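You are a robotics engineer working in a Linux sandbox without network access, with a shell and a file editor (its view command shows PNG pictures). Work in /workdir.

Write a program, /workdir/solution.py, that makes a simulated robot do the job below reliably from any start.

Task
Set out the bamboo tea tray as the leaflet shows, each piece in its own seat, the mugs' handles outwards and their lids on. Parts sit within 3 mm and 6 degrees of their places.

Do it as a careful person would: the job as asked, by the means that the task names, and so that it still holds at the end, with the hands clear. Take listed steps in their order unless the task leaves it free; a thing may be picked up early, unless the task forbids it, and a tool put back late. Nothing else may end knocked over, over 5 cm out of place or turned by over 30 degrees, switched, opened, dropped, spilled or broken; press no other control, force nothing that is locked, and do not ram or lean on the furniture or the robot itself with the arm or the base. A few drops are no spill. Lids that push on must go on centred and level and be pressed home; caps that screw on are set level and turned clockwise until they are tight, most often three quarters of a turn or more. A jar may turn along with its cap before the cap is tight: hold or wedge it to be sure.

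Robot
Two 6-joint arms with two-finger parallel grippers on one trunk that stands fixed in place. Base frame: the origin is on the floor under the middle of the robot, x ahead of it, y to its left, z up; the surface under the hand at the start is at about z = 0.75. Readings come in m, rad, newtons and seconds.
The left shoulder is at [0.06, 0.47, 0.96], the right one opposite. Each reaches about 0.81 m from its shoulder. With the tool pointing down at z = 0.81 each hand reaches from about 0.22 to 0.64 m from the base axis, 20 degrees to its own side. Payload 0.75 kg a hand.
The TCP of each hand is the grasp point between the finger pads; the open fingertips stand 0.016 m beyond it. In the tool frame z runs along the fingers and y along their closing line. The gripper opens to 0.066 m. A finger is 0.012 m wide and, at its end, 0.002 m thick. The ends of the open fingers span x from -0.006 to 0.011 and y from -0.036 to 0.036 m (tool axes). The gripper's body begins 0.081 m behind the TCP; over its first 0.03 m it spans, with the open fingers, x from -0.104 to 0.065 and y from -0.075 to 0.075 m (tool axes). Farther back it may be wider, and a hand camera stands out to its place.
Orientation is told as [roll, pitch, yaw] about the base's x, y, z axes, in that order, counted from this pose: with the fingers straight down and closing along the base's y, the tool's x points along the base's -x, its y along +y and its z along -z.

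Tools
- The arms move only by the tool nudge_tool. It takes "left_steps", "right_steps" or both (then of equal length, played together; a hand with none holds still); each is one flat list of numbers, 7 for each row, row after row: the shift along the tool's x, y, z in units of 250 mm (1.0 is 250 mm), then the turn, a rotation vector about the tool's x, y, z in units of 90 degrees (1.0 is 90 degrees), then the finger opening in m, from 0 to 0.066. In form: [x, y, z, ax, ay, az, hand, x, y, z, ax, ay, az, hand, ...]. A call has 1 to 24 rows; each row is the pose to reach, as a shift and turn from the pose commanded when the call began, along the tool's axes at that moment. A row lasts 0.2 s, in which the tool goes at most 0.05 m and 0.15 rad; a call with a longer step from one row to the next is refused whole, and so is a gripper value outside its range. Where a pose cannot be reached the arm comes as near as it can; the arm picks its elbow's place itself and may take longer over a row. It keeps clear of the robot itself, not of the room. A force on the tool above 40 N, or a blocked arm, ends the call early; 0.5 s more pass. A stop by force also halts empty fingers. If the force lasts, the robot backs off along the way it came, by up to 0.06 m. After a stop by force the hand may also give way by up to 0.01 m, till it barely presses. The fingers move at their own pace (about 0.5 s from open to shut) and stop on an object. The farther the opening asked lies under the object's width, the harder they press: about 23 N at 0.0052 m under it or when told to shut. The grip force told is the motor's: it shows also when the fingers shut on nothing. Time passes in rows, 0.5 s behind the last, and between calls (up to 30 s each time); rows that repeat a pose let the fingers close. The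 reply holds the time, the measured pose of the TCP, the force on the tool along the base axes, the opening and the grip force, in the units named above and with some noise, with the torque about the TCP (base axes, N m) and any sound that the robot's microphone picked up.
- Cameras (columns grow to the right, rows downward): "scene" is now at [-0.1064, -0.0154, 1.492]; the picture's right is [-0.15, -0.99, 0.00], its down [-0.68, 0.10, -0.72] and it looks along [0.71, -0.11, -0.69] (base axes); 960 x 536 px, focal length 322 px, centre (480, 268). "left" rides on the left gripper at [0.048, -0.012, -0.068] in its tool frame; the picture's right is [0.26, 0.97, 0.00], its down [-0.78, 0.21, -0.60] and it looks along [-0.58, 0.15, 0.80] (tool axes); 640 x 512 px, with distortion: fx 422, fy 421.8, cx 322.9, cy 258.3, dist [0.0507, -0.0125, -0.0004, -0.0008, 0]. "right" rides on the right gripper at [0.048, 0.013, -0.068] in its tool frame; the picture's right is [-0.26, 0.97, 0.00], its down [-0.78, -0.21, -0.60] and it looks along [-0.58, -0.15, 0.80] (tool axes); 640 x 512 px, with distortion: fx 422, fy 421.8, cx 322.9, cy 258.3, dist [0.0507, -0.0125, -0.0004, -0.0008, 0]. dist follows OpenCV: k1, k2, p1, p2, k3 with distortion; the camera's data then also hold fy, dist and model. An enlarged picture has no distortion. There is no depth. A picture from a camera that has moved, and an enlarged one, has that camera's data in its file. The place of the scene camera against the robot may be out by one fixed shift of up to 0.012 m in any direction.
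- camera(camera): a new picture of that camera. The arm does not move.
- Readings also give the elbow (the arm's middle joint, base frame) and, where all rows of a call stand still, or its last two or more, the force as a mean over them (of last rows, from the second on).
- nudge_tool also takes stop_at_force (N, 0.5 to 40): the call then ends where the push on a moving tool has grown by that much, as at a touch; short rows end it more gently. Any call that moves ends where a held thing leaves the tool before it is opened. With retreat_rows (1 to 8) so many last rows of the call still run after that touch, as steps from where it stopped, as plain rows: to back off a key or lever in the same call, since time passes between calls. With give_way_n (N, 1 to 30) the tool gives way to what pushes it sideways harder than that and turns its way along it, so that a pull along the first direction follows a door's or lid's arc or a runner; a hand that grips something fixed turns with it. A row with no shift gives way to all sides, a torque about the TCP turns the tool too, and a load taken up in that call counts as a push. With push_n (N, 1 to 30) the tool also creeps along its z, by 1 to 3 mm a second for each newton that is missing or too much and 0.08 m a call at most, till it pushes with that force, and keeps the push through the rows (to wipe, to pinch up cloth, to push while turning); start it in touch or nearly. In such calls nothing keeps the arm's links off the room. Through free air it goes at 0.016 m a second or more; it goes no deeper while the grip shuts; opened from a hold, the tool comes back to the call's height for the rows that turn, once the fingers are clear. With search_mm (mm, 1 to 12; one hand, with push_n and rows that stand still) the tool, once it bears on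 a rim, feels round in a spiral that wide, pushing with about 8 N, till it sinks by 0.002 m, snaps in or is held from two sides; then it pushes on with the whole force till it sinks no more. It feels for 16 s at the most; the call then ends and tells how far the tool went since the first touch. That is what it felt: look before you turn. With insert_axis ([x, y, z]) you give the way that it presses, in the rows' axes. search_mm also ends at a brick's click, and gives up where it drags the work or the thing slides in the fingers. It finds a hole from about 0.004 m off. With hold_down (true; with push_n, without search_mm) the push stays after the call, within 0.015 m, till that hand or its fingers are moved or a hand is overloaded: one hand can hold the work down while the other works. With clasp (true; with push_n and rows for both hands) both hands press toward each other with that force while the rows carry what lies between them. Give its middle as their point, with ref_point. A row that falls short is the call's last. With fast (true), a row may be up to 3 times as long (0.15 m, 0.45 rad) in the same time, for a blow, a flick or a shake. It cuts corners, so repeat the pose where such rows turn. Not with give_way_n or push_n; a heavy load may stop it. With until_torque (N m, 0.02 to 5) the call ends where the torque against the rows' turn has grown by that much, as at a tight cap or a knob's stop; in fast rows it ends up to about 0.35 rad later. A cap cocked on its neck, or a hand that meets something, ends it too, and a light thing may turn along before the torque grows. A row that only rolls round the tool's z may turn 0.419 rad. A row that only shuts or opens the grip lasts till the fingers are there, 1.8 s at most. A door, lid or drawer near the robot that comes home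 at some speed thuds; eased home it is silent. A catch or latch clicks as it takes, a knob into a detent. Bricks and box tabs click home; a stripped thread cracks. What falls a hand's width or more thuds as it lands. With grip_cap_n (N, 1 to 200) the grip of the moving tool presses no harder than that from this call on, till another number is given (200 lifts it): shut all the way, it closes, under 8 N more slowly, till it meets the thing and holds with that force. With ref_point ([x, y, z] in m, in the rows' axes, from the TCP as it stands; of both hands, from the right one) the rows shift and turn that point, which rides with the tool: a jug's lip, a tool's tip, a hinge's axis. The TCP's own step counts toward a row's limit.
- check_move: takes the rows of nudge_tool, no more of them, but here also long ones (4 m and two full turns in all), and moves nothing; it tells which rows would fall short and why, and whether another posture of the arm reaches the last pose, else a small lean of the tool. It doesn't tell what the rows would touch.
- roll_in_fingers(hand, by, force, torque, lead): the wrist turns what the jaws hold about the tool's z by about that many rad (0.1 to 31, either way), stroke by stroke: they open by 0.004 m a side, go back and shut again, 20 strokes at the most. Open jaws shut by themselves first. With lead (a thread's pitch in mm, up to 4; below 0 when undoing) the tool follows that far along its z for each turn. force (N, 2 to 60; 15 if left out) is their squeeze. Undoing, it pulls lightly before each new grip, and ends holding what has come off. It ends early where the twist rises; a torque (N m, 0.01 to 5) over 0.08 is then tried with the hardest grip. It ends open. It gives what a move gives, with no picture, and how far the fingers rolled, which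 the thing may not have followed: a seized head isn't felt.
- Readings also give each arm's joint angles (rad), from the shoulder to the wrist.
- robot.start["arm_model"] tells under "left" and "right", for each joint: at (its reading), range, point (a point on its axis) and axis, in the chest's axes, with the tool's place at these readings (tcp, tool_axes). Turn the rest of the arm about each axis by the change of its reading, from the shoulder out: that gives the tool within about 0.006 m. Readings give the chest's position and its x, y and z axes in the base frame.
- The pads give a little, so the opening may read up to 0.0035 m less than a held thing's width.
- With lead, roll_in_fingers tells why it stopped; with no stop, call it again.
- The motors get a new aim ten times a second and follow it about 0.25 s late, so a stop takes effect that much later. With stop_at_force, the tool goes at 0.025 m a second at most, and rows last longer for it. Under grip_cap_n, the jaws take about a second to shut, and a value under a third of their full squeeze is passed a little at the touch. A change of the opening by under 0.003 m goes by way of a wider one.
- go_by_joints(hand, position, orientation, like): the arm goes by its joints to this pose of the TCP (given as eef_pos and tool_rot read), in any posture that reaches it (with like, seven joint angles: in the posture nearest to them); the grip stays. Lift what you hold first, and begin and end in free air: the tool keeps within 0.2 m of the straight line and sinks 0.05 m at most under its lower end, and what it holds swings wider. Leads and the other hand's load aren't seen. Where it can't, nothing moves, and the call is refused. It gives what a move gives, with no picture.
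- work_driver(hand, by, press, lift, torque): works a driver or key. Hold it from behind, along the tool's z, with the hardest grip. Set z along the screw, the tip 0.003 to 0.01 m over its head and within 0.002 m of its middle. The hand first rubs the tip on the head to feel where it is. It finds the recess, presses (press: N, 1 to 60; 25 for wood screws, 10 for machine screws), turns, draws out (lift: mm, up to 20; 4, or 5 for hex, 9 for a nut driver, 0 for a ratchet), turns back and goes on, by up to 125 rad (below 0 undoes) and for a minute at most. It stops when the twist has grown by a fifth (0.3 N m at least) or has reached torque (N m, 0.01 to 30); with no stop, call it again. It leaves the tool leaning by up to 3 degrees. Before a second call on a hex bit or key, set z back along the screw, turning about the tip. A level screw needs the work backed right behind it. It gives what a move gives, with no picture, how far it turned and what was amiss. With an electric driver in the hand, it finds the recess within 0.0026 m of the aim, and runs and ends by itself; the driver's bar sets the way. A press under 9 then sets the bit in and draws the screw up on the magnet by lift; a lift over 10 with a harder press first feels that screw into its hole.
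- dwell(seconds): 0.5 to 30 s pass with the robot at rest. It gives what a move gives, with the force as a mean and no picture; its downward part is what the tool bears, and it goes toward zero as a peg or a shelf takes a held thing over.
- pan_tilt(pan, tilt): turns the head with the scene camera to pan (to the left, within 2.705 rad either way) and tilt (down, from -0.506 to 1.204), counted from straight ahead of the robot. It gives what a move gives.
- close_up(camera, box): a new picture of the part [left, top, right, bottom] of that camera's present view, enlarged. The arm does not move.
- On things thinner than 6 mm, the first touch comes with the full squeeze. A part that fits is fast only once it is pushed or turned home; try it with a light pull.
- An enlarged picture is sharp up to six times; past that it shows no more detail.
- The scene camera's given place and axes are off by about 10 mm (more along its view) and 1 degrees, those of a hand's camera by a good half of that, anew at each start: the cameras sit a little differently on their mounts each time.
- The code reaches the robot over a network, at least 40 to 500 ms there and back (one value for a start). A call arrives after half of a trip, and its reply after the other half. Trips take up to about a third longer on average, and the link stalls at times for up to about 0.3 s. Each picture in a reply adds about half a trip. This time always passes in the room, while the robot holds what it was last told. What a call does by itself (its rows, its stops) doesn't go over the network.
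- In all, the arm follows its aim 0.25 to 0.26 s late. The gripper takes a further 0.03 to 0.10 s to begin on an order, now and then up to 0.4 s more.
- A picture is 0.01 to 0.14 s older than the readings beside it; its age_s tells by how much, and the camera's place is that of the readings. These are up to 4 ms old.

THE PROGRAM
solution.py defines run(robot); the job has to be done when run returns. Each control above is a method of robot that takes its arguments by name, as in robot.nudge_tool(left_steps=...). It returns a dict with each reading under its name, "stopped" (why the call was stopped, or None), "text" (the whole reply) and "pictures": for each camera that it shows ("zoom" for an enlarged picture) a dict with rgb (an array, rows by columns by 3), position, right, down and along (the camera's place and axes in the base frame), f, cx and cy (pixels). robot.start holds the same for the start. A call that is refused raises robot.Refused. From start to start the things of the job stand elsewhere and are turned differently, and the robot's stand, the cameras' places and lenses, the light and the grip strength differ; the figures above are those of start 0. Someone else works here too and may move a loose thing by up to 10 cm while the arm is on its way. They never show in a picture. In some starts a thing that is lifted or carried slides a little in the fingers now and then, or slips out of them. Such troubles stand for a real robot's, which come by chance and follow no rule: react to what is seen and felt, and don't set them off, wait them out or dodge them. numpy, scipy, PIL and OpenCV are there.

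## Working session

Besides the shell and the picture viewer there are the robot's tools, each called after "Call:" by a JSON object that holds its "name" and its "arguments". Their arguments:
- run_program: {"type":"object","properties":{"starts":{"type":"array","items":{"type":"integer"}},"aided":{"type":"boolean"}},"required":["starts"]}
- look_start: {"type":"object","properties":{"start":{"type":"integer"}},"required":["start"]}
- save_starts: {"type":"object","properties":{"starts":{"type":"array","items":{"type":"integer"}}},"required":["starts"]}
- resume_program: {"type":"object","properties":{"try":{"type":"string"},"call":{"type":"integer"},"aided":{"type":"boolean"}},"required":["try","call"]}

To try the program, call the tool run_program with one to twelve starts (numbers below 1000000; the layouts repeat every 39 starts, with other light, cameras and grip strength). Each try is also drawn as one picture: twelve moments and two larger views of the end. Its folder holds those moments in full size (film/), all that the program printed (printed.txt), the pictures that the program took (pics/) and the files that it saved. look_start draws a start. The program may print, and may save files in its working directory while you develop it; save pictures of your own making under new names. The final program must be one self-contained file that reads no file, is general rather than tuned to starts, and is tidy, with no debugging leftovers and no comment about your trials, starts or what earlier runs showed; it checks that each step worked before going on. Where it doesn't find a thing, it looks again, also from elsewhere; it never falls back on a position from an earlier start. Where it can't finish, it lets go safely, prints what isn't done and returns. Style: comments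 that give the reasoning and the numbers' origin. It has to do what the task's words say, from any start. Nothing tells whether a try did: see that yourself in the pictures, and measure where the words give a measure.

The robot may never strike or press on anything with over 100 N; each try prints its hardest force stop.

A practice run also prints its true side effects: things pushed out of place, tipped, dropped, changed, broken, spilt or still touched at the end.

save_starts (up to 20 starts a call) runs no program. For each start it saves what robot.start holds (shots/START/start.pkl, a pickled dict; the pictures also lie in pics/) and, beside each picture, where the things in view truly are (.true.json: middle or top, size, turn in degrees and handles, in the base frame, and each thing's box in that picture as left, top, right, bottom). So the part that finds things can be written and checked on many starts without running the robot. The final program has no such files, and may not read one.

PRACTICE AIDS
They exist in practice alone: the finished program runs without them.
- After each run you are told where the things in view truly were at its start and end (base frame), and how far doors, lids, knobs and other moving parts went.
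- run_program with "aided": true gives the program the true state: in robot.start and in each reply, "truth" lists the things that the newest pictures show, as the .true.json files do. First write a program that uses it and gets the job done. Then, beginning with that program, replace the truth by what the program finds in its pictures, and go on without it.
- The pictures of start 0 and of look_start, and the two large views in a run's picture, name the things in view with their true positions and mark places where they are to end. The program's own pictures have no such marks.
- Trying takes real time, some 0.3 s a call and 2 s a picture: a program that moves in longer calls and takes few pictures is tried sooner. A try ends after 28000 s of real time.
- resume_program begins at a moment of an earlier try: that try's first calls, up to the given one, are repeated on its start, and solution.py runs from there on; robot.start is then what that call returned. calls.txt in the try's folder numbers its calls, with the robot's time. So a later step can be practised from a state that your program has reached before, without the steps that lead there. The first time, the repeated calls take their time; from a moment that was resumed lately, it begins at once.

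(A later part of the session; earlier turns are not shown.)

```bash
cd /workdir && cat src/i_arm.py src/l_eyes.py src/m_moves.py
```

```text
# --------------------------------------------------------------------------
# Moving an arm.  Paths are laid out in joint readings, and each joint is aimed
# beyond its goal by as much as weight and friction will hold it back.
# --------------------------------------------------------------------------

class Trouble(Exception):
    """A step did not go as planned; the scene has to be looked at anew."""


class Lag:
    """How far each joint comes to rest from its aim: a sag, less a band along the way it moved.

    Both grow with the weight's torque.  The usual values (mrad, and mrad per N m) are from
    stepping each joint to and fro; they are refined after every move through free air.
    """

    USUAL = np.array([[0, 0, 2.5, 0], [1.1, 3.28, 8, 1.55], [-2, 2.4, 3, 1.8],
                      [0, 10, 3, 5], [-1, 9, 3.5, 5], [0, 20, 4.5, 0]]) * 1e-3
    SPREAD = 0.2 * np.abs(USUAL) + [1e-3, 0, 3e-4, 0]
    DRIFT = np.array([0.2, 0.7, 0.5, 0.3, 0.3, 0.3]) * 1e-3  # what the model misses, per 0.2 rad
    SCATTER = np.array([1.5, 2, 4.5, 3, 4, 4]) * 1e-3  # of the same move, made many times

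    def __init__(self):
        self.values = self.USUAL.copy()
        self.cov = self.SPREAD[:, None] ** 2 * np.eye(4)

    @staticmethod
    def terms(torques, ways):
        return np.column_stack([np.ones(6), torques, -ways, -ways * np.abs(torques)])

    def at(self, torques, ways):
        return np.sum(self.terms(torques, ways) * self.values, axis=1)

    def learn(self, torques, ways, lag, travel):
        self.cov[:, [0, 2], [0, 2]] += self.DRIFT[:, None] ** 2 * min(travel / 0.2 + 0.1, 2)
        terms = self.terms(torques, ways) * np.abs(ways)[:, None]
        carried = np.einsum("jab,jb->ja", self.cov, terms)
        gain = carried / (np.sum(carried * terms, axis=1) + self.SCATTER ** 2)[:, None]
        self.values += gain * np.clip(lag - self.at(torques, ways), -0.01, 0.01)[:, None]
        self.cov -= gain[:, :, None] * carried[:, None]


def read_joints(reading, side):
    """Joint angles from both readings, whose noise (0.6 mrad; 1 mrad and 0.3 mm) is independent."""
    joints = np.array(reading[side + "_joint angles"])[[0, 1, 3, 4, 5, 6]] * READING_SIGN[side]
    return blended(side, joints, read_pose(reading, side), np.repeat([1e-3, 0.3 * MM], 3))


def blended(side, joints, pose, noise):
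    tool, axes, places = chain(side, joints)
    slopes = np.linalg.solve(twist_map(tool), joint_twists(axes, places)) / noise[:, None]
    miss = six_of(inv(tool) @ pose) / noise
    return joints + np.linalg.solve(slopes.T @ slopes + np.eye(6) / 6e-4 ** 2, slopes.T @ miss)


@functools.lru_cache(maxsize=8)
def finger_mesh(opening):
    return Mesh(both_fingers(finger_patches(), opening))


@functools.lru_cache(maxsize=8)
def finger_root_mesh(opening):
    """The roots are rounded along x, which shows this close to the lens."""
    (low_x, inner, low_z), (high_x, outer, high_z) = FINGER_ROOT
    outline = oblong((low_x + high_x) / 2, (low_z + high_z) / 2, high_x - low_x, high_z - low_z, 9.9)
    return Mesh(both_fingers(lofted([np.insert(outline, 1, y, axis=1) for y in (outer, inner)], BLACK),
                             opening))


class Arm:
    # Joint changes that move the fingertips by under 0.2 mm are not worth the friction's scatter.
    DEADBAND = np.array([0.4, 0.6, 0.5, 1.2, 1.0, 2.0]) * 1e-3
    TRAVEL, APPROACH, CREEP = 30 * MM, 10 * MM, 2.5 * MM  # per row of 0.2 s

    def __init__(self, robot, belief, side):
        self.robot, self.side = robot, side
        self.linkage = Linkage(belief, side, read_joints(robot.start, side))
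        self.mount = inv(chain(side, self.joints)[0]) @ told_pose(robot.start["pictures"][side])
        self.camera = Frame(belief)
        self.camera.put(self.pose @ self.mount, spreads(0.6 * DEG, [4 * MM, 4 * MM, 8 * MM]),
                        self.linkage)
        self.wide = View(robot.start["pictures"][side], self.camera)
        self.lag = Lag()
        self.aim = self.joints  # what the motors were last told, as joint angles
        self.opening = self.width = WIDE_OPEN  # as asked, and as read
        self.held, self.held_width = None, 0.0
        self.time = 0.0

    @property
    def joints(self):
        return self.linkage.joints

    @property
    def pose(self):
        return self.linkage.pose

    def fingers(self):
        return Body(finger_mesh(round(max(self.width, 0), 4)), self.pose)

    def veils(self):
        """The arm's parts, as far as they hide things."""
        parts = [Body(HANDS[self.side], self.pose, True),
                 Body(finger_root_mesh(round(self.width, 3)), self.pose, True)]
        for start, end in zip(self.linkage.places[1:3], self.linkage.places[2:4]):
            parts.append(Body(LIMB, pose_of(upright_turn(unit(end - start)).T, start), True))
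        return parts + [self.fingers()]

    def read(self, reply):
        self.linkage.note(read_joints(reply, self.side))
        self.width, self.time = reply[self.side + "_width"], reply["time"]

    def view(self, point=None):
        """A picture from the hand, enlarged to some 0.25 m about a point if one is given.

        Its told place is the arm's freshest and finest reading.
        """
        if point is None:
            picture = self.robot.camera(camera=self.side)["pictures"][self.side]
        else:
            focal = np.clip(self.wide.local(point)[2] * self.wide.size[0] / 0.25, 500, 1900)
            box = self.wide.box_about(point, focal)
            picture = self.robot.close_up(camera=self.side, box=box)["pictures"]["zoom"]
        told = told_pose(picture) @ inv(self.mount)
        self.linkage.note(blended(self.side, self.joints, told, np.repeat([1e-4, 0.03 * MM], 3)))
        return View(picture, self.camera)

    def jump(self, joints):
        """Goes through free air by the robot's own path, after which the aim is exactly known."""
        pose = chain(self.side, joints)[0]
        angles = Rotation.from_matrix(pose[:3, :3] @ FINGERS_DOWN).as_euler("xyz")
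        reply = self.robot.go_by_joints(
            hand=self.side, position=pose[:3, 3].tolist(), orientation=angles.tolist(),
            like=np.insert(joints * READING_SIGN[self.side], 2, 0).tolist())
        self.aim = joints
        self.read(reply)

    def play(self, aims):
        """Sends aims as rows, cut so that none passes the limits of 0.05 m and 0.15 rad."""
        poses, rows = [chain(self.side, self.aim)[0]], []
        for start, end in zip([self.aim] + aims, aims):
            pose = chain(self.side, end)[0]
            parts = int(max(np.linalg.norm(pose[:3, 3] - poses[-1][:3, 3]) / 0.046,
                            turn_angle(pose, poses[-1]) / 0.135)) + 1
            rows += list(np.linspace(start, end, parts + 1)[1:])
            poses.append(pose)
        while rows:
            back = inv(chain(self.side, self.aim)[0])
            steps = [six_of(back @ chain(self.side, row)[0]) for row in rows[:24]]
            steps = list(itertools.takewhile(lambda step: np.linalg.norm(step[:3]) < 1.5, steps))
            numbers = [float(number) for step in steps for number in
                       (*step[3:] / 0.25, *step[:3] / (np.pi / 2), self.opening)]
            try:
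                reply = self.robot.nudge_tool(**{self.side + "_steps": numbers})
            except self.robot.Refused as refusal:
                raise Trouble(str(refusal)) from None
            self.aim, rows = rows[len(steps) - 1], rows[len(steps):]
            self.read(reply)
            # A joint trails by 0.03 rad at most; a stop or a pose out of reach moves the aim itself.
            if reply["stopped"] or np.abs(self.joints - self.aim).max() > 0.09:
                self.aim = self.joints
                raise Trouble(reply["stopped"] or f"the {self.side} arm did not follow")
        if self.has_lost_it():
            raise Trouble(f"the {self.held.name} left the {self.side} hand")

    def has_lost_it(self):
        """A piece that swivels between the pads changes their width too, but not by so much."""
        return self.held and self.width < min(0.4 * self.held_width, self.held_width - 1 * MM)

    def aim_for(self, joints, ways):
        return joints - self.lag.at(weight_torques(*chain(self.side, joints), self.linkage.load), ways)

    def move(self, path, pace, free=True):
        """Passes through some joint readings, and comes to rest on the last.

        A joint that is left straining creeps on for seconds, so the last row takes the strain off.
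        """
        points = [self.joints]
        for end in path:
            a, b = chain(self.side, points[-1])[0], chain(self.side, end)[0]
            parts = max(np.linalg.norm(b[:3, 3] - a[:3, 3]) / pace,
                        max(turn_angle(a, b), np.abs(end - points[-1]).max()) / (4 * pace))
            marks = np.linspace(0, 1, int(parts + 0.9) + 1)[1:]
            if pace > self.APPROACH and len(marks):  # ease out, lest the arm cut the corner
                marks = np.append(marks[:-1], 1 - np.array([0.35, 0.08, 0]) / len(marks))
            points += [points[-1] + mark * (end - points[-1]) for mark in marks]
        points = np.array(points + [path[-1]])
        moving = np.ptp(points, axis=0) > self.DEADBAND
        ways, aims = np.zeros(6), []
        for start, end in zip(points, points[1:]):
            ways = np.where(np.abs(end - start) > 1e-5, np.sign(end - start), ways) * moving
            if not aims and pace <= self.APPROACH:
                aims.append(self.aim_for(start, ways))
            aims.append(self.aim_for(end, ways))
        self.play(aims + aims[-1:] + [self.aim_for(path[-1], np.zeros(6))])
        if free:
            self.lag.learn(self.linkage.torques, ways, self.joints - aims[-1],
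                           np.ptp(points, axis=0).max())

    def glide(self, poses, pace, free=True):
        """Takes the hand along straight lines through some true poses."""
        path, last = [], self.pose
        for pose in poses:
            parts = int(np.linalg.norm(pose[:3, 3] - last[:3, 3]) / min(pace, 15 * MM)
                        + turn_angle(pose, last) / 0.1) + 1
            path += [self.linkage.readings_for(between(last, pose, (k + 1) / parts))[0]
                     for k in range(parts)]
            last = pose
        self.move(path, pace, free)

    def miss(self, pose, point=PAD):
        """From where a point of the hand is to where it would be at a pose."""
        return apply(pose, point) - apply(self.pose, point)

    def settle(self, pose, within, point=PAD):
        """Corrects in small steps till a point of the hand is sideways close enough to its place."""
        for _ in range(4):
            miss = self.miss(pose, point)
            if np.linalg.norm(miss[:2]) > within or abs(miss[2]) > 1.3 * MM:
                self.glide([pose], self.APPROACH)

    def set_fingers(self, opening):
        self.opening = float(np.clip(opening, 0, WIDE_OPEN))
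        self.play([self.aim] * 2)

    def let_go(self, opening):
        self.held, self.linkage.load = None, 0.0
        self.set_fingers(opening)


# --------------------------------------------------------------------------
# Looking with the scene camera.
# --------------------------------------------------------------------------

# Focal lengths in pixels of enlarged scene pictures; the last is the sharpest there is.
WHOLE, TILE, FINE = 700, 1200, 1900


class Eyes:
    """Takes pictures and keeps the scene up to date."""

    def __init__(self, robot, scene):
        self.robot, self.scene, self.wide = robot, scene, None

    def open(self):
        """Points the head at the counter, where it then stays, and finds the tray."""
        scene = self.scene
        for pan, tilt in ((0, 0.85), (0.25, 0.75), (-0.25, 0.75)):
            self.robot.pan_tilt(pan=pan, tilt=tilt)
            picture = self.robot.camera(camera="scene")["pictures"]["scene"]
            scene.camera.put(told_pose(picture), spreads(1.2 * DEG, [8 * MM, 8 * MM, 12 * MM]))
            self.wide, scene.home = View(picture, scene.camera), None
            for _, pixel in list(Search(self.wide, scene).spots(scene.tray.kind, 2)):
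                scene.home = self.wide.on_level(pixel, TABLE_Z + TRAY_TOP * MM)
                scene.search([self.zoom(scene.home, TILE)], [scene.tray])
                if scene.tray.known:
                    scene.home = scene.tray.pose[:3, 3].copy()
                    return
        raise Trouble("the tray was not found")

    def zoom(self, point, focal):
        box = self.wide.box_about(point, focal)
        return View(self.robot.close_up(camera="scene", box=box)["pictures"]["zoom"], self.scene.camera)

    def survey(self):
        """Checks all things against three pictures of the counter and looks for the missing.

        Seated pieces show too little from here to be given up; the hands look at those.
        """
        scene = self.scene
        views = [self.zoom(scene.home + [-0.02, y, 0.03], TILE) for y in (0, 0.38, -0.38)]
        for things in (scene.boards, scene.pieces):
            for view in views:
                scene.observe(view)
            for thing in things:
                thing.known &= thing.misses == 0 or thing.parent is not None
            missing = [thing for thing in things if not thing.known]
            if missing:
                scene.search(views, missing)
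            scene.tray.known = True
        if not any(arm.held for arm in scene.arms):  # else an arm hides part of the counter
            self.wide = View(self.robot.camera(camera="scene")["pictures"]["scene"], scene.camera)
            scene.chart(self.wide)

    def glance(self):
        """Tells from one picture whether the loose things that the arms leave in sight are in place."""
        view = self.zoom(self.scene.home + [-0.02, 0, 0.03], WHOLE)
        arms = widened(silhouette(view, [body for arm in self.scene.arms for body in arm.veils()]), 12)
        for thing in self.scene.things():
            hidden = view.sample(view.pixels(apply(thing.pose, thing.kind.skin))[None], arms).mean()
            if thing.parent is None and hidden < 0.2 and self.scene.follow(view, thing) is False:
                if thing.misses and not self.scene.follow(self.zoom(thing.middle, TILE), thing):
                    return False
        return True

    def check(self, arm, piece, closely=True, watcher=None):
        """Looks at a piece from a hand, from the other if it watches, and from the head.

        Tells whether it is as thought, or None if no camera has it in sight.
        """
        verdicts, foot = [], piece.pose[:3, 3] + 10 * MM * Z
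        for camera in filter(None, (arm, watcher)):
            view = camera.view(None if camera is arm else foot)
            verdicts.append(self.scene.observe(view).get(piece))
            if verdicts[-1] is False and arm.held is piece and not any(verdicts):
                verdicts[-1] = self.scene.refind_held(view, piece)
        if closely or not any(verdicts):
            verdicts.append(self.scene.observe(self.zoom(foot, FINE)).get(piece))
        return any(verdicts) or (False if False in verdicts else None)


# --------------------------------------------------------------------------
# Getting about with the arms, and looking with their cameras.
# --------------------------------------------------------------------------

# Out of the scene camera's sight of the counter, and clear of the wall beside it.
PARKED = {side: pose_of(FINGERS_DOWN, [0.24, 1.04 * SHOULDER[side][1], 1.13]) for side in SIDES}


def hoisted(arm, pose, height):
    """Joint readings from a pose straight up to a height, drawn in and tipped where the arm must."""
    rise, path = max(height - pose[2, 3], 0), []
    for lift in np.linspace(0, rise, int(np.ceil(rise / 0.09)) + 1):
        wrist = pose[:3, 3] + lift * Z - WRIST_TO_TCP * pose[:3, 2] - SHOULDER[arm.side]
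        over = np.linalg.norm(wrist[:2]) - np.sqrt((ARM_SPAN - 3 * MM) ** 2 - wrist[2] ** 2)
        inward = max(over, 0) * unit(wrist * [1, 1, 0])
        path.append(arm.linkage.readings_for(shifted(pose, lift * Z - inward))[0])
    return list(np.clip(np.unwrap(path, axis=0), *JOINT_RANGE))


class Moves:
    APART = 0.3  # in y, of an idle hand from the middle and from a working one; each spans 0.11 m

    def __init__(self, robot, scene, rng):
        self.robot, self.scene, self.rng = robot, scene, rng
        self.arms = {arm.side: arm for arm in scene.arms}

    def travel(self, arm, pose):
        """Goes up, across and down, as low as is safe, so that what slips does not fall far."""
        terrain = Terrain(self.scene, [arm.held])
        points = hand_points(arm.side, round(max(arm.opening, arm.width), 2))
        if arm.held:
            points = np.vstack([points, apply(inv(arm.pose) @ arm.held.pose, arm.held.kind.skin)])
        tried = []
        for height in np.arange(0.8, 1.08, 0.02):
            up, down = (hoisted(arm, end, height) for end in (arm.pose, pose))
            across = np.linspace(up[-1], down[-1], int(np.abs(down[-1] - up[-1]).max() / 0.04) + 2)
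            tools = np.array([arm.linkage.at(joints)[0] for joints in across])
            tried.append((terrain.headroom(tools, points)[:, 4].min(), up[1:] + down[::-1]))
            if tried[-1][0] > 15 * MM:
                break
        arm.move(max(tried, key=lambda entry: entry[0])[1], Arm.TRAVEL)
        if arm.held:
            arm.held.loosen(arm.held.nudge(0.4))

    @staticmethod
    def is_parked(arm):
        return np.linalg.norm(arm.miss(PARKED[arm.side])) < 0.06

    def park(self, arm):
        if not self.is_parked(arm):
            self.travel(arm, PARKED[arm.side])
            self.resync(arm)

    def make_way_for(self, arm, point):
        """Parks the other hand, unless it watches from its own side and far from a point."""
        other = self.arms[other_side(arm.side)]
        aside = np.sign(SHOULDER[other.side][1]) * (other.pose[1, 3] - np.array([0, point[1]]))
        if np.any(aside < self.APART):
            self.park(other)

    def resync(self, arm):
        """Rows count from an aim that is never told; a move by joints makes it known again."""
        joints = joints_for(arm.side, PARKED[arm.side])[0]
        for lift in (0, 0.03, -0.03):
            with contextlib.suppress(self.robot.Refused):
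                return arm.jump(joints - [0, lift, 0, 0, 0, 0])

    def aimed_at(self, arm, point, ranges):
        """Random tool poses that have a point at these distances beyond and between the fingertips."""
        bearing, lean, roll = self.rng.uniform([-np.pi, 0, -np.pi], [np.pi, 0.8, np.pi],
                                               (len(ranges), 3)).T
        tools = np.tile(np.eye(4), (len(ranges), 1, 1))
        tools[:, :3, :3] = about(2, bearing) @ about(1, lean) @ FINGERS_DOWN @ about(2, roll)
        sights = apply(arm.mount, np.outer(ranges, [0, -0.12, 1]))
        return shifted(tools, point - np.einsum("nij,nj->ni", tools[:, :3, :3], sights))

    def vantage(self, point, arms):
        """Takes an open hand to where its camera has a point before it, and returns the view."""
        count, terrain, found = 600, Terrain(self.scene), []
        for arm in arms:
            tools = self.aimed_at(arm, point, np.full(count, 0.24))
            cost = effort(arm.side, tools) + self.rng.uniform(0, 0.7, count) + 0.5 * self.is_parked(arm)
            for index in np.argsort(cost)[:min(np.isfinite(cost).sum(), 40)]:
                if terrain.headroom(tools[index, None], hand_points(arm.side, WIDE_OPEN))[0, 4] > 30 * MM:
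                    found.append((cost[index], arm, tools[index]))
                    break
        if not found:
            return None
        _, arm, tool = min(found, key=lambda entry: entry[0])
        self.park(self.arms[other_side(arm.side)])
        arm.opening = WIDE_OPEN
        self.travel(arm, tool)
        return arm.view()

    def post_watcher(self, worker, tool, points):
        """Takes the idle hand to where it sees some points while the worker's is at a tool pose.

        A hand's own fingers hide the foot of what they hold, and its arm hides it from the head.
        """
        arm, middle = self.arms[other_side(worker.side)], points.mean(axis=0)
        tools = self.aimed_at(arm, middle, self.rng.uniform(0.25, 0.8, 6000))
        aside = np.sign(SHOULDER[arm.side][1]) * (tools[:, 1, 3, None] - [0, middle[1]])
        tools = tools[np.all(aside > self.APART + 0.02, axis=1) & (tools[:, 0, 3] > 0.25)]
        pixel = arm.wide.pixels(middle)
        if np.all(np.abs(pixel - arm.wide.centre - [0, -60]) < [60, 110]) and not self.is_parked(arm):
            tools = np.vstack([arm.pose[None], tools])
        eyes = spread_over(tools, arm.mount[None, :3, 3])[:, 0]
        cost = (0.5 * effort(arm.side, tools) + 2 * np.linalg.norm(eyes - middle, axis=1)
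                + np.minimum(10 * np.linalg.norm(tools[:, :3, 3] - arm.pose[:3, 3], axis=1), 0.5))
        terrain, solids = Terrain(self.scene, [worker.held]), hand_solids(worker.side, worker.width)
        chosen = np.argsort(cost)[:min(np.isfinite(cost).sum(), 80)]
        room = terrain.headroom(tools[chosen], hand_points(arm.side, WIDE_OPEN))[:, 4]
        chosen = chosen[room > 30 * MM]
        for index in chosen:
            rays = points + np.arange(6, 260, 6)[:, None, None] * MM * unit(eyes[index] - points)
            barred = ((rays[..., 2] < terrain.levels[terrain.cells(rays), 0])
                      | (distances(solids, apply(inv(tool), rays.reshape(-1, 3))) < 0).reshape(len(rays), -1))
            cost[index] += 4 * barred.any(axis=0).mean()
        if not len(chosen):
            return None
        best = tools[chosen[np.argmin(cost[chosen])]]
        if not np.array_equal(best, arm.pose):
            arm.opening = WIDE_OPEN
            self.travel(arm, best)
        return arm

    def calibrate(self, arm):
        """Learns how a hand and its camera truly lie, from the fingers and the boards in its view."""
        toward, views = np.sign(SHOULDER[arm.side][1]), []
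        for x, y in ((-0.03, 0.06), (-0.05, 0.0), (0.02, 0.1), (0.0, 0.3), (-0.1, 0.33)):
            view = self.vantage(self.scene.home + [x, toward * y, 0.02], [arm])
            if view:
                views.append(view)
                self.scene.observe(view)
        if views:
            self.scene.follow_fingers(views, arm)

    def hunt(self, wanted):
        """Looks from close by at some pieces, and over the whole counter for those not found."""
        for piece in wanted:
            view = piece.known and self.vantage(piece.middle, self.scene.arms)
            if view:
                self.scene.observe(view)
                self.scene.refind(view, piece)
        for x, y in itertools.product((0.05, -0.12), (0.3, 0.45, 0.15, 0, -0.15, -0.3, -0.45)):
            missing = [piece for piece in wanted if not piece.known]
            view = missing and self.vantage(self.scene.home + [x, y, 0], self.scene.arms)
            if view:
                self.scene.observe(view)
                self.scene.search([view], missing)
```

```bash
cd /workdir && cat src/n_carry.py src/o_job.py
```

```text
# --------------------------------------------------------------------------
# Handling one piece.
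# --------------------------------------------------------------------------

class Rethink(Exception):
    """Nothing is amiss, but a closer look has outdated the plan."""


class Carry:
    HOVER = 22 * MM  # over a piece or a rim, before a look has refined the estimate

    def __init__(self, moves, eyes, route):
        self.moves, self.eyes, self.scene = moves, eyes, eyes.scene
        self.piece, self.seat, self.watcher = route.piece, route.seat, None

    def run(self, leg):
        """Picks the piece up and sets it down; a grip that turns out otherwise gets a new route."""
        if not self.moves.arms[leg.side].held:
            self.pick(leg)
        for _ in range(6):
            try:
                if leg.taker:
                    self.pass_over(leg)
                    leg = leg.taker
                return self.put_down(leg)
            except Rethink:
                leg = Route(self.scene, self.piece, self.seat, self.moves.rng).first_leg()
                if not leg:
                    break
        raise Trouble(f"the {self.piece.name} cannot be set down as it is held")

    def way_out(self, pose, tool, width):
        """The direction in which open fingers leave the piece: out of a hollow, else upward."""
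        if width < 7 * MM and self.piece.name in ("mug", "organiser"):
            return pose[:3, 2]
        return unit(Z - tool[2, 1] * tool[:3, 1])

    def above(self, pose, tool, width):
        """Two tool poses on the way to a grip: clear of the piece's top, and just short of it."""
        near = shifted(tool, 16 * MM * self.way_out(pose, tool, width))
        top = apply(pose, self.piece.kind.skin)[:, 2].max()
        return shifted(near, max(top + self.HOVER - apply(near, PAD)[2], 8 * MM) * Z), near

    def gripped_now(self, leg):
        """The pose in which a leg's grip will hold the piece, by the latest estimate."""
        now = self.piece.kind.aligned(self.piece.pose, leg.origin)
        if np.linalg.norm(now[:3, 3] - leg.origin[:3, 3]) > 8 * MM or turn_angle(now, leg.origin) > 0.2:
            raise Rethink
        return now @ inv(leg.origin) @ leg.gripped

    def close_on(self, arm, leg, pose):
        """Shuts the fingers and checks by their width that they hold the piece."""
        piece = self.piece
        piece.tried_grips.append(leg.grip)
        arm.set_fingers(0)
        if not max(leg.width - 6 * MM, 0.2 * MM) < arm.width < leg.width + 3 * MM:
            piece.misses += 1
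            raise Trouble(f"the {arm.side} hand missed the {piece.name}")
        arm.held, arm.held_width, arm.linkage.load = piece, arm.width, piece.kind.mass
        across = arm.pose[:3, 1]  # the pads have centred it between them
        piece.put(shifted(pose, -across * (across @ arm.miss(pose @ leg.grip))),
                  piece.slack(1 * DEG, 0.3 * MM), arm.linkage)
        piece.loosen(piece.nudge(1.6))

    def pick(self, leg):
        arm, piece = self.moves.arms[leg.side], self.piece
        self.moves.make_way_for(arm, piece.middle)
        arm.opening = leg.first_opening
        self.moves.travel(arm, self.above(leg.gripped, leg.gripped @ leg.grip, leg.width)[0])
        if not self.eyes.glance():
            raise Trouble("something has been moved")
        view = arm.view()
        if self.scene.observe(view).get(piece) is not None and not self.scene.refind(view, piece):
            raise Trouble(f"the {piece.name} is not where it was")
        if self.seat.holds(piece):
            raise Rethink
        pose = self.gripped_now(leg)
        hover, near = self.above(pose, pose @ leg.grip, leg.width)
        arm.glide([hover, near], Arm.APPROACH)
        try:
            if self.eyes.check(arm, piece, closely=False) is False:
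                raise Trouble(f"the {piece.name} is not where it was")
            pose = self.gripped_now(leg)
        except Rethink:
            arm.glide([hover], Arm.APPROACH)
            raise
        tool = pose @ leg.grip
        arm.glide([shifted(tool, 0.7 * (near[:3, 3] - tool[:3, 3])), tool], 1.5 * Arm.CREEP, free=False)
        arm.settle(tool, 1.2 * MM)
        fast = self.scene.is_held_fast(piece)
        self.close_on(arm, leg, pose)
        arm.glide([shifted(arm.pose, (36 if fast else 20) * MM * Z)], 2 * Arm.CREEP, free=False)

    def grip_now(self, arm, leg):
        """The tool's pose in the held piece's frame, by the latest estimate."""
        return inv(self.piece.kind.aligned(self.piece.pose, arm.pose @ inv(leg.grip))) @ arm.pose

    def check_held(self, arm, closely=True):
        if self.eyes.check(arm, self.piece, closely, self.watcher) is False:
            raise Trouble(f"the {self.piece.name} is not in the {arm.side} hand as thought")

    def check_grip(self, arm, leg):
        """A route's margins cover a grip that is off by a few degrees and millimetres."""
        self.check_held(arm)
        grip = self.grip_now(arm, leg)
        if (turn_angle(grip, leg.grip) > 5 * DEG
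                or np.linalg.norm(apply(grip, PAD) - apply(leg.grip, PAD)) > 3 * MM):
            raise Rethink

    def pass_over(self, leg):
        take = leg.taker
        giver, taker = self.moves.arms[leg.side], self.moves.arms[take.side]
        self.watcher = None
        self.moves.make_way_for(giver, leg.target[:3, 3])
        self.moves.travel(giver, leg.target @ leg.grip)
        self.check_grip(giver, leg)
        giver.glide([leg.target @ self.grip_now(giver, leg)], Arm.APPROACH)
        taker.opening = take.opening
        try:
            for back in (0.1, 0.035, 0.015, 0):
                tool = self.gripped_now(take) @ take.grip @ pose_of(pos=-back * Z)
                if back == 0.1:
                    self.moves.travel(taker, tool)
                    continue
                taker.glide([tool], Arm.APPROACH if back else Arm.CREEP * 2)
                giver.view()
                if back:
                    self.eyes.check(taker, self.piece, closely=back > 0.02)
            taker.settle(tool, 1 * MM)
            self.close_on(taker, take, self.gripped_now(take))
        except (Trouble, Rethink):
            self.withdraw(taker, take)
            raise Rethink from None
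        self.withdraw(giver, leg)

    def withdraw(self, arm, leg):
        """Takes one hand away from a piece that the other holds."""
        arm.let_go(leg.opening + 4 * MM)
        if not self.moves.is_parked(arm):
            arm.glide([arm.pose @ pose_of(pos=-0.06 * Z)], Arm.APPROACH)
            self.moves.park(arm)

    def target(self, leg):
        return self.seat.kind.aligned(self.seat.pose(), leg.target) if leg.seated else leg.target

    def tool_at(self, arm, leg, height, aside=0.0):
        """Where the hand has to be for the piece to be so high over its target."""
        return shifted(self.target(leg), height * Z + aside) @ self.grip_now(arm, leg)

    def height(self, leg):
        """How high the piece's foot is over its target; a caught, tilted one counts by its high end."""
        skin = self.piece.kind.skin
        rise = (skin[skin[:, 2] < 0.5 * MM] @ self.piece.pose[2, :3]).max()
        return self.piece.pose[2, 3] - self.target(leg)[2, 3] + max(rise - 1.2 * MM, 0)

    def stroke(self, arm, leg, goal, aside):
        """Lowers the piece to a height, and looks how far it has come."""
        goal = leg.drop if goal < leg.drop + 2 * MM else goal
        arm.glide([self.tool_at(arm, leg, goal, aside)], Arm.CREEP, free=False)
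        self.piece.loosen(self.piece.nudge(0.5))
        self.seat.carrier().loosen(self.seat.carrier().nudge(0.3))
        self.check_held(arm, closely=False)
        return self.height(leg)

    def insert(self, arm, leg):
        """Lowers the piece into its seat in short strokes, each checked by a look.

        The hand scatters by half a millimetre, about as much as the tightest seats allow.
        A stroke that a rim stops presses with a few newtons only, and is tried anew; after the
        third the aim spirals outward, in case the estimate itself is off.
        """
        seat = self.seat
        rim = height = seat.depth
        for attempt in range(20):
            aside = 0.3 * MM * np.sqrt(max(attempt - 2, 0)) * turn(2.4 * attempt * Z)[0]
            if attempt:
                arm.glide([shifted(arm.pose, (rim + 6 * MM - height) * Z)], 1.5 * Arm.CREEP, free=False)
            arm.glide([self.tool_at(arm, leg, rim + 4 * MM, aside)], 1.5 * Arm.CREEP)
            self.check_held(arm, closely=attempt % 3 == 0)
            arm.settle(self.tool_at(arm, leg, rim + 3 * MM, aside), seat.slack,
                       apply(inv(arm.pose), self.piece.pose[:3, 3]))
            height, needed = self.stroke(arm, leg, rim - 4 * MM, aside), rim - 2.2 * MM
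            while leg.drop + 2 * MM < height < needed:
                height, needed = self.stroke(arm, leg, height - 11 * MM, 0), height - 5 * MM
            if height <= leg.drop + 2 * MM:
                return
            rim = height if height < seat.depth - 8 * MM else seat.depth
        raise Trouble(f"the {self.piece.name} does not go into its seat")

    def put_down(self, leg):
        """Lowers the piece into its seat or onto a spot, and draws the open hand clear."""
        arm, piece, carrier = self.moves.arms[leg.side], self.piece, self.seat.carrier()
        depth = self.seat.depth * leg.seated
        self.moves.make_way_for(arm, leg.target[:3, 3])
        self.moves.travel(arm, self.tool_at(arm, leg, depth + self.HOVER))
        self.watcher = None
        if leg.seated:
            lower = piece.kind.skin[piece.kind.skin[:, 2] < 14 * MM]
            self.watcher = self.moves.post_watcher(
                arm, self.tool_at(arm, leg, depth),
                apply(shifted(leg.target, (depth + 2 * MM) * Z), lower[::len(lower) // 16 + 1]))
        self.check_grip(arm, leg)
        if leg.seated and carrier.misses > 1:
            raise Trouble(f"the {carrier.name} is not where it was")
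        if leg.seated:
            self.insert(arm, leg)
        else:
            arm.glide([self.tool_at(arm, leg, height) for height in (8 * MM, 0)], Arm.CREEP, free=False)
        pose = shifted(piece.pose, (self.target(leg)[2, 3] - piece.pose[2, 3]) * Z)
        arm.let_go(leg.opening)
        piece.put(pose, piece.slack(2 * DEG, np.array([1.2, 1.2, 1.2 + 0.3 * leg.drop / MM]) * MM),
                  carrier if leg.seated else None)
        arm.glide(self.above(pose, arm.pose, leg.width)[::-1], Arm.APPROACH, free=False)
        if self.eyes.check(arm, piece, True, self.watcher) is False:
            piece.forget()
            raise Trouble(f"the {piece.name} did not stay where it was put")
        if not leg.seated:
            piece.tried_grips.clear()


# --------------------------------------------------------------------------
# The job.
# --------------------------------------------------------------------------

def leaflet(tray):
    """The seats, step by step.  Within a step those come first that others would bar."""
    organiser = Seat("organiser", tray, (*ORGANISER_POCKET, 6), 10, 0.6)
    sticks = [Seat("coffee stick" if x > 70 else "sugar stick", tray, (x, y, 17), 23, 0.7, (0, 8))
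              for x, y in STICK_HOLES]
    dividers = [Seat("divider", organiser, (0, y, 4), 36, 0.4, (0, 8, 16)) for y in DIVIDER_GROOVES]
    milk = [Seat("milk", tray, (x, y, 6), 10, 0.9) for x, y in MILK_POCKETS]
    cartons = [Seat(colour + " carton", organiser, (0, y, 4), 52, 0.7, (0, 8, 15, 22))
               for colour, y in (("red", 50), ("yellow", 0), ("green", -50))]
    spoons = [Seat("spoon", tray, (-50, y, 11), 8, 0.9) for y in SPOON_GROOVES]
    mugs = [Seat("mug", tray, (x, y, 8), 8, 0.9) for x, y in MUG_POCKETS[::-1]]
    infusers = [Seat("infuser", mug, (0, 0, 33), 52, 1.5) for mug in mugs]
    lids = [Seat("lid", infuser, (0, 0, 59), 5, 0.6) for infuser in infusers]
    return [[organiser] + sticks, dividers + milk, cartons, spoons + mugs, infusers, lids]


class Job:
    TRIES = 12  # for each seat; a route with relays takes up to three
    TIME = 8000  # seconds, some four times what the job takes
    PULL = 40 * MM  # of the 50 mm by which a thing may end out of place

    def __init__(self, robot):
        self.scene, self.rng = Scene(), np.random.default_rng(0)
        self.arms = self.scene.arms = [Arm(robot, self.scene.belief, side) for side in SIDES]
        self.eyes, self.moves = Eyes(robot, self.scene), Moves(robot, self.scene, self.rng)
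        self.steps = leaflet(self.scene.tray)
        self.seats = [seat for step in self.steps for seat in step]
        self.tries = collections.Counter()

    def attempt(self, action, *args):
        """Does something, and tells whether that went without trouble."""
        try:
            action(*args)
        except Rethink:
            pass
        except Trouble:
            self.recover()
            return False
        return True

    def begin(self):
        for arm in self.arms:
            self.moves.resync(arm)
        self.eyes.open()
        self.eyes.survey()
        for arm in self.arms:
            self.attempt(self.moves.calibrate, arm)
        for _ in range(3):
            self.attempt(self.draw_tray_nearer)

    def draw_tray_nearer(self):
        """Beyond x = 0.48 the tray's far seats are at the very end of the arms' reach.

        It is pinched by the rib between the spoons' grooves.  A piece that lies before it is
        touched so low that it slides along.
        """
        tray, home = self.scene.tray, self.scene.home
        pull = min(self.PULL - np.linalg.norm((home - tray.pose[:3, 3])[:2]), tray.pose[0, 3] - 0.44)
        if home[0] < 0.47 or pull < 12 * MM:
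            return
        grips, terrain = grips_of(tray.kind), Terrain(self.scene)
        tools = tray.pose @ grips.poses
        costs = np.array([effort(side, tools, 40 * MM) + effort(side, shifted(tools, -pull * X), 40 * MM)
                          + terrain.crowding(side, tools, grips.openings[0]) for side in SIDES])
        if not np.isfinite(costs.min()):
            return
        side, grip = np.unravel_index(np.argmin(costs), costs.shape)
        arm = self.arms[side]
        self.moves.make_way_for(arm, tray.middle)
        arm.opening = grips.openings[grip]
        self.moves.travel(arm, shifted(tools[grip], 40 * MM * Z))
        if not self.eyes.glance():
            raise Trouble("something has been moved")
        for height in (12 * MM, 0):
            self.eyes.check(arm, tray)
            arm.glide([shifted(tray.pose @ grips.poses[grip], height * Z)], 2 * Arm.CREEP, free=False)
        arm.settle(tray.pose @ grips.poses[grip], 1 * MM)
        arm.set_fingers(0)
        if arm.width > grips.widths[grip] - 6 * MM:
            held = inv(arm.pose) @ tray.pose
            arm.glide([shifted(arm.pose, -pull * X)], Arm.CREEP, free=False)
            way = (arm.pose @ held - tray.pose)[:3, 3] * [1, 1, 0]
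            tray.put(shifted(tray.pose, way), tray.nudge(5.0))
        arm.let_go(grips.openings[grip])
        arm.glide([shifted(arm.pose, 30 * MM * Z)], Arm.APPROACH)
        self.eyes.check(arm, tray)
        self.recover()

    def review(self):
        """Notes which seats are filled.  A mug can still be turned, till it carries something."""
        for seat in self.seats:
            piece = seat.piece
            loaded = any(other.piece for other in self.seats if other.base is seat)
            if not (piece and piece.lodged and seat.carrier() and (piece.name != "mug" or loaded)):
                seat.piece = next(filter(seat.holds, self.scene.pieces), None)
                if piece:
                    piece.lodged = False
            if seat.piece:
                seat.lodge()

    def loose(self, kind):
        seated = [seat.piece for seat in self.seats]
        return [piece for piece in self.scene.pieces if piece.kind is kind and piece not in seated]

    def next_route(self, seats):
        """The cheapest route of a loose piece to the first of some seats that has one."""
        held = [arm.held for arm in self.arms if arm.held]
        for seat in seats:
            routes = [Route(self.scene, piece, seat, self.rng) for piece in self.loose(seat.kind)
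                      if piece.known and (not held or piece in held)]
            legs = [(route, leg) for route in routes for leg in [route.first_leg()] if leg]
            if legs:
                return min(legs, key=lambda pair: pair[1].cost)
        return None

    def set_down(self, arm):
        """Lowers what a hand holds onto the nearest free spot, just as it hangs, and lets go."""
        piece, count = arm.held, 500
        terrain, hand = Terrain(self.scene, [piece]), hand_points(arm.side, 0.03)
        points = np.vstack([apply(inv(arm.pose) @ piece.pose, piece.kind.skin), hand[::4]])
        shifts = self.rng.normal(0, 0.12, (count, 3))
        shifts[:, 2] = TABLE_Z + 2 * MM - apply(arm.pose, points)[:, 2].min()
        tools = shifted(np.tile(arm.pose, (count, 1, 1)), shifts)
        cost = effort(arm.side, tools, 40 * MM) + 10 * np.linalg.norm(shifts, axis=1)
        cost[terrain.headroom(tools, points)[:, 4] < 0] = np.inf
        cost[~self.scene.open_ground.ravel()[terrain.cells(tools[:, :3, 3])]] = np.inf
        if np.isfinite(cost.min()):
            self.moves.make_way_for(arm, tools[np.argmin(cost), :3, 3])
            self.moves.travel(arm, shifted(tools[np.argmin(cost)], 30 * MM * Z))
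            arm.glide([tools[np.argmin(cost)]], 2 * Arm.CREEP, free=False)
            self.release(arm)

    @staticmethod
    def release(arm):
        if arm.held:
            arm.held.forget()
        arm.let_go(arm.width + 2 * FINGER_GAP)

    def back_off(self, arm):
        """Lifts a hand clear of the deepest seat, and parks it unless it still holds a piece."""
        if arm.has_lost_it() or not arm.held and not arm.opening:
            self.release(arm)
        if not self.moves.is_parked(arm):
            arm.move(hoisted(arm, arm.pose, min(arm.pose[2, 3] + 0.06, 0.92)), Arm.APPROACH, free=False)
        if not arm.held:
            return self.moves.park(arm)
        arm.held.loosen(arm.held.nudge(3.0))
        with contextlib.suppress(arm.robot.Refused):
            arm.jump(arm.joints - [0, 0.03, 0, 0, 0, 0])
        if self.eyes.check(arm, arm.held) is False:
            self.set_down(arm)
            self.moves.park(arm)

    def recover(self):
        """After trouble: backs both hands off and looks at everything anew."""
        for arm in sorted(self.arms, key=lambda arm: bool(arm.held)):
            for _ in range(3):
                with contextlib.suppress(Trouble):
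                    self.back_off(arm)
                    break
        self.eyes.survey()

    def empty_hands(self):
        for arm in self.arms:
            if arm.held:
                self.attempt(self.set_down, arm)
        self.recover()

    def work(self):
        """Fills the seats in the leaflet's order, as far as they can be filled."""
        while max(arm.time for arm in self.arms) < self.TIME:
            self.review()
            wanted = [[seat for seat in step
                       if not seat.piece and seat.carrier() and self.tries[seat] < self.TRIES]
                      for step in self.steps]
            seats = next(filter(None, wanted), None)
            if not seats:
                return
            found = self.next_route(seats)
            if not found:
                self.tries.update(3 * seats)
                self.empty_hands()
                self.attempt(self.moves.hunt, [piece for seat in seats for piece in self.loose(seat.kind)])
                continue
            route, leg = found
            self.tries[route.seat] += 1
            if not self.attempt(Carry(self.moves, self.eyes, route).run, leg) and route.holder:
                self.empty_hands()  # twice in trouble with the same hold

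    def inspect(self):
        """Looks over the tray from all sides, and gives up the pieces that most looks miss in their seats."""
        votes = collections.Counter()
        for x, y in ((70, 127), (75, 30), (75, -35), (60, -128), (-62, -96), (-50, 0), (-62, 96)):
            view = self.moves.vantage(apply(self.scene.tray.pose, np.array([x, y, 40]) * MM), self.arms)
            if view:
                for seat in self.seats:
                    if seat.piece:
                        seat.piece.misses = 0
                        seat.piece.loosen(seat.piece.nudge(1.0))
                verdicts = self.scene.observe(view)
                for seat in self.seats:
                    if verdicts.get(seat.piece) or seat.piece and seat.piece.misses:
                        votes[seat] += 1 if verdicts[seat.piece] and seat.holds(seat.piece) else -1
                        seat.lodge()
        for seat in self.seats[::-1]:
            if votes[seat] < 0 and not any(other.piece for other in self.seats if other.base is seat):
                seat.piece.forget()
                seat.piece = None
        self.recover()
        return votes

    def finish(self):
        """Leaves the hands empty and clear, and tells what is not done."""
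        if any(arm.held for arm in self.arms):
            self.empty_hands()
        for arm in self.arms:
            if not self.moves.is_parked(arm):
                self.attempt(self.moves.park, arm)
        self.review()
        for seat in self.seats:
            if not seat.piece:
                print(f"Not done: a {seat.kind.name} is not in its seat.")


def run(robot):
    job = Job(robot)
    try:
        job.begin()
    except Trouble as trouble:
        print(f"Nothing is done: {trouble}.")
        return
    for _ in range(3):
        job.work()
        if job.attempt(job.inspect) and all(seat.piece for seat in job.seats):
            break
        job.tries.clear()
    job.finish()
```

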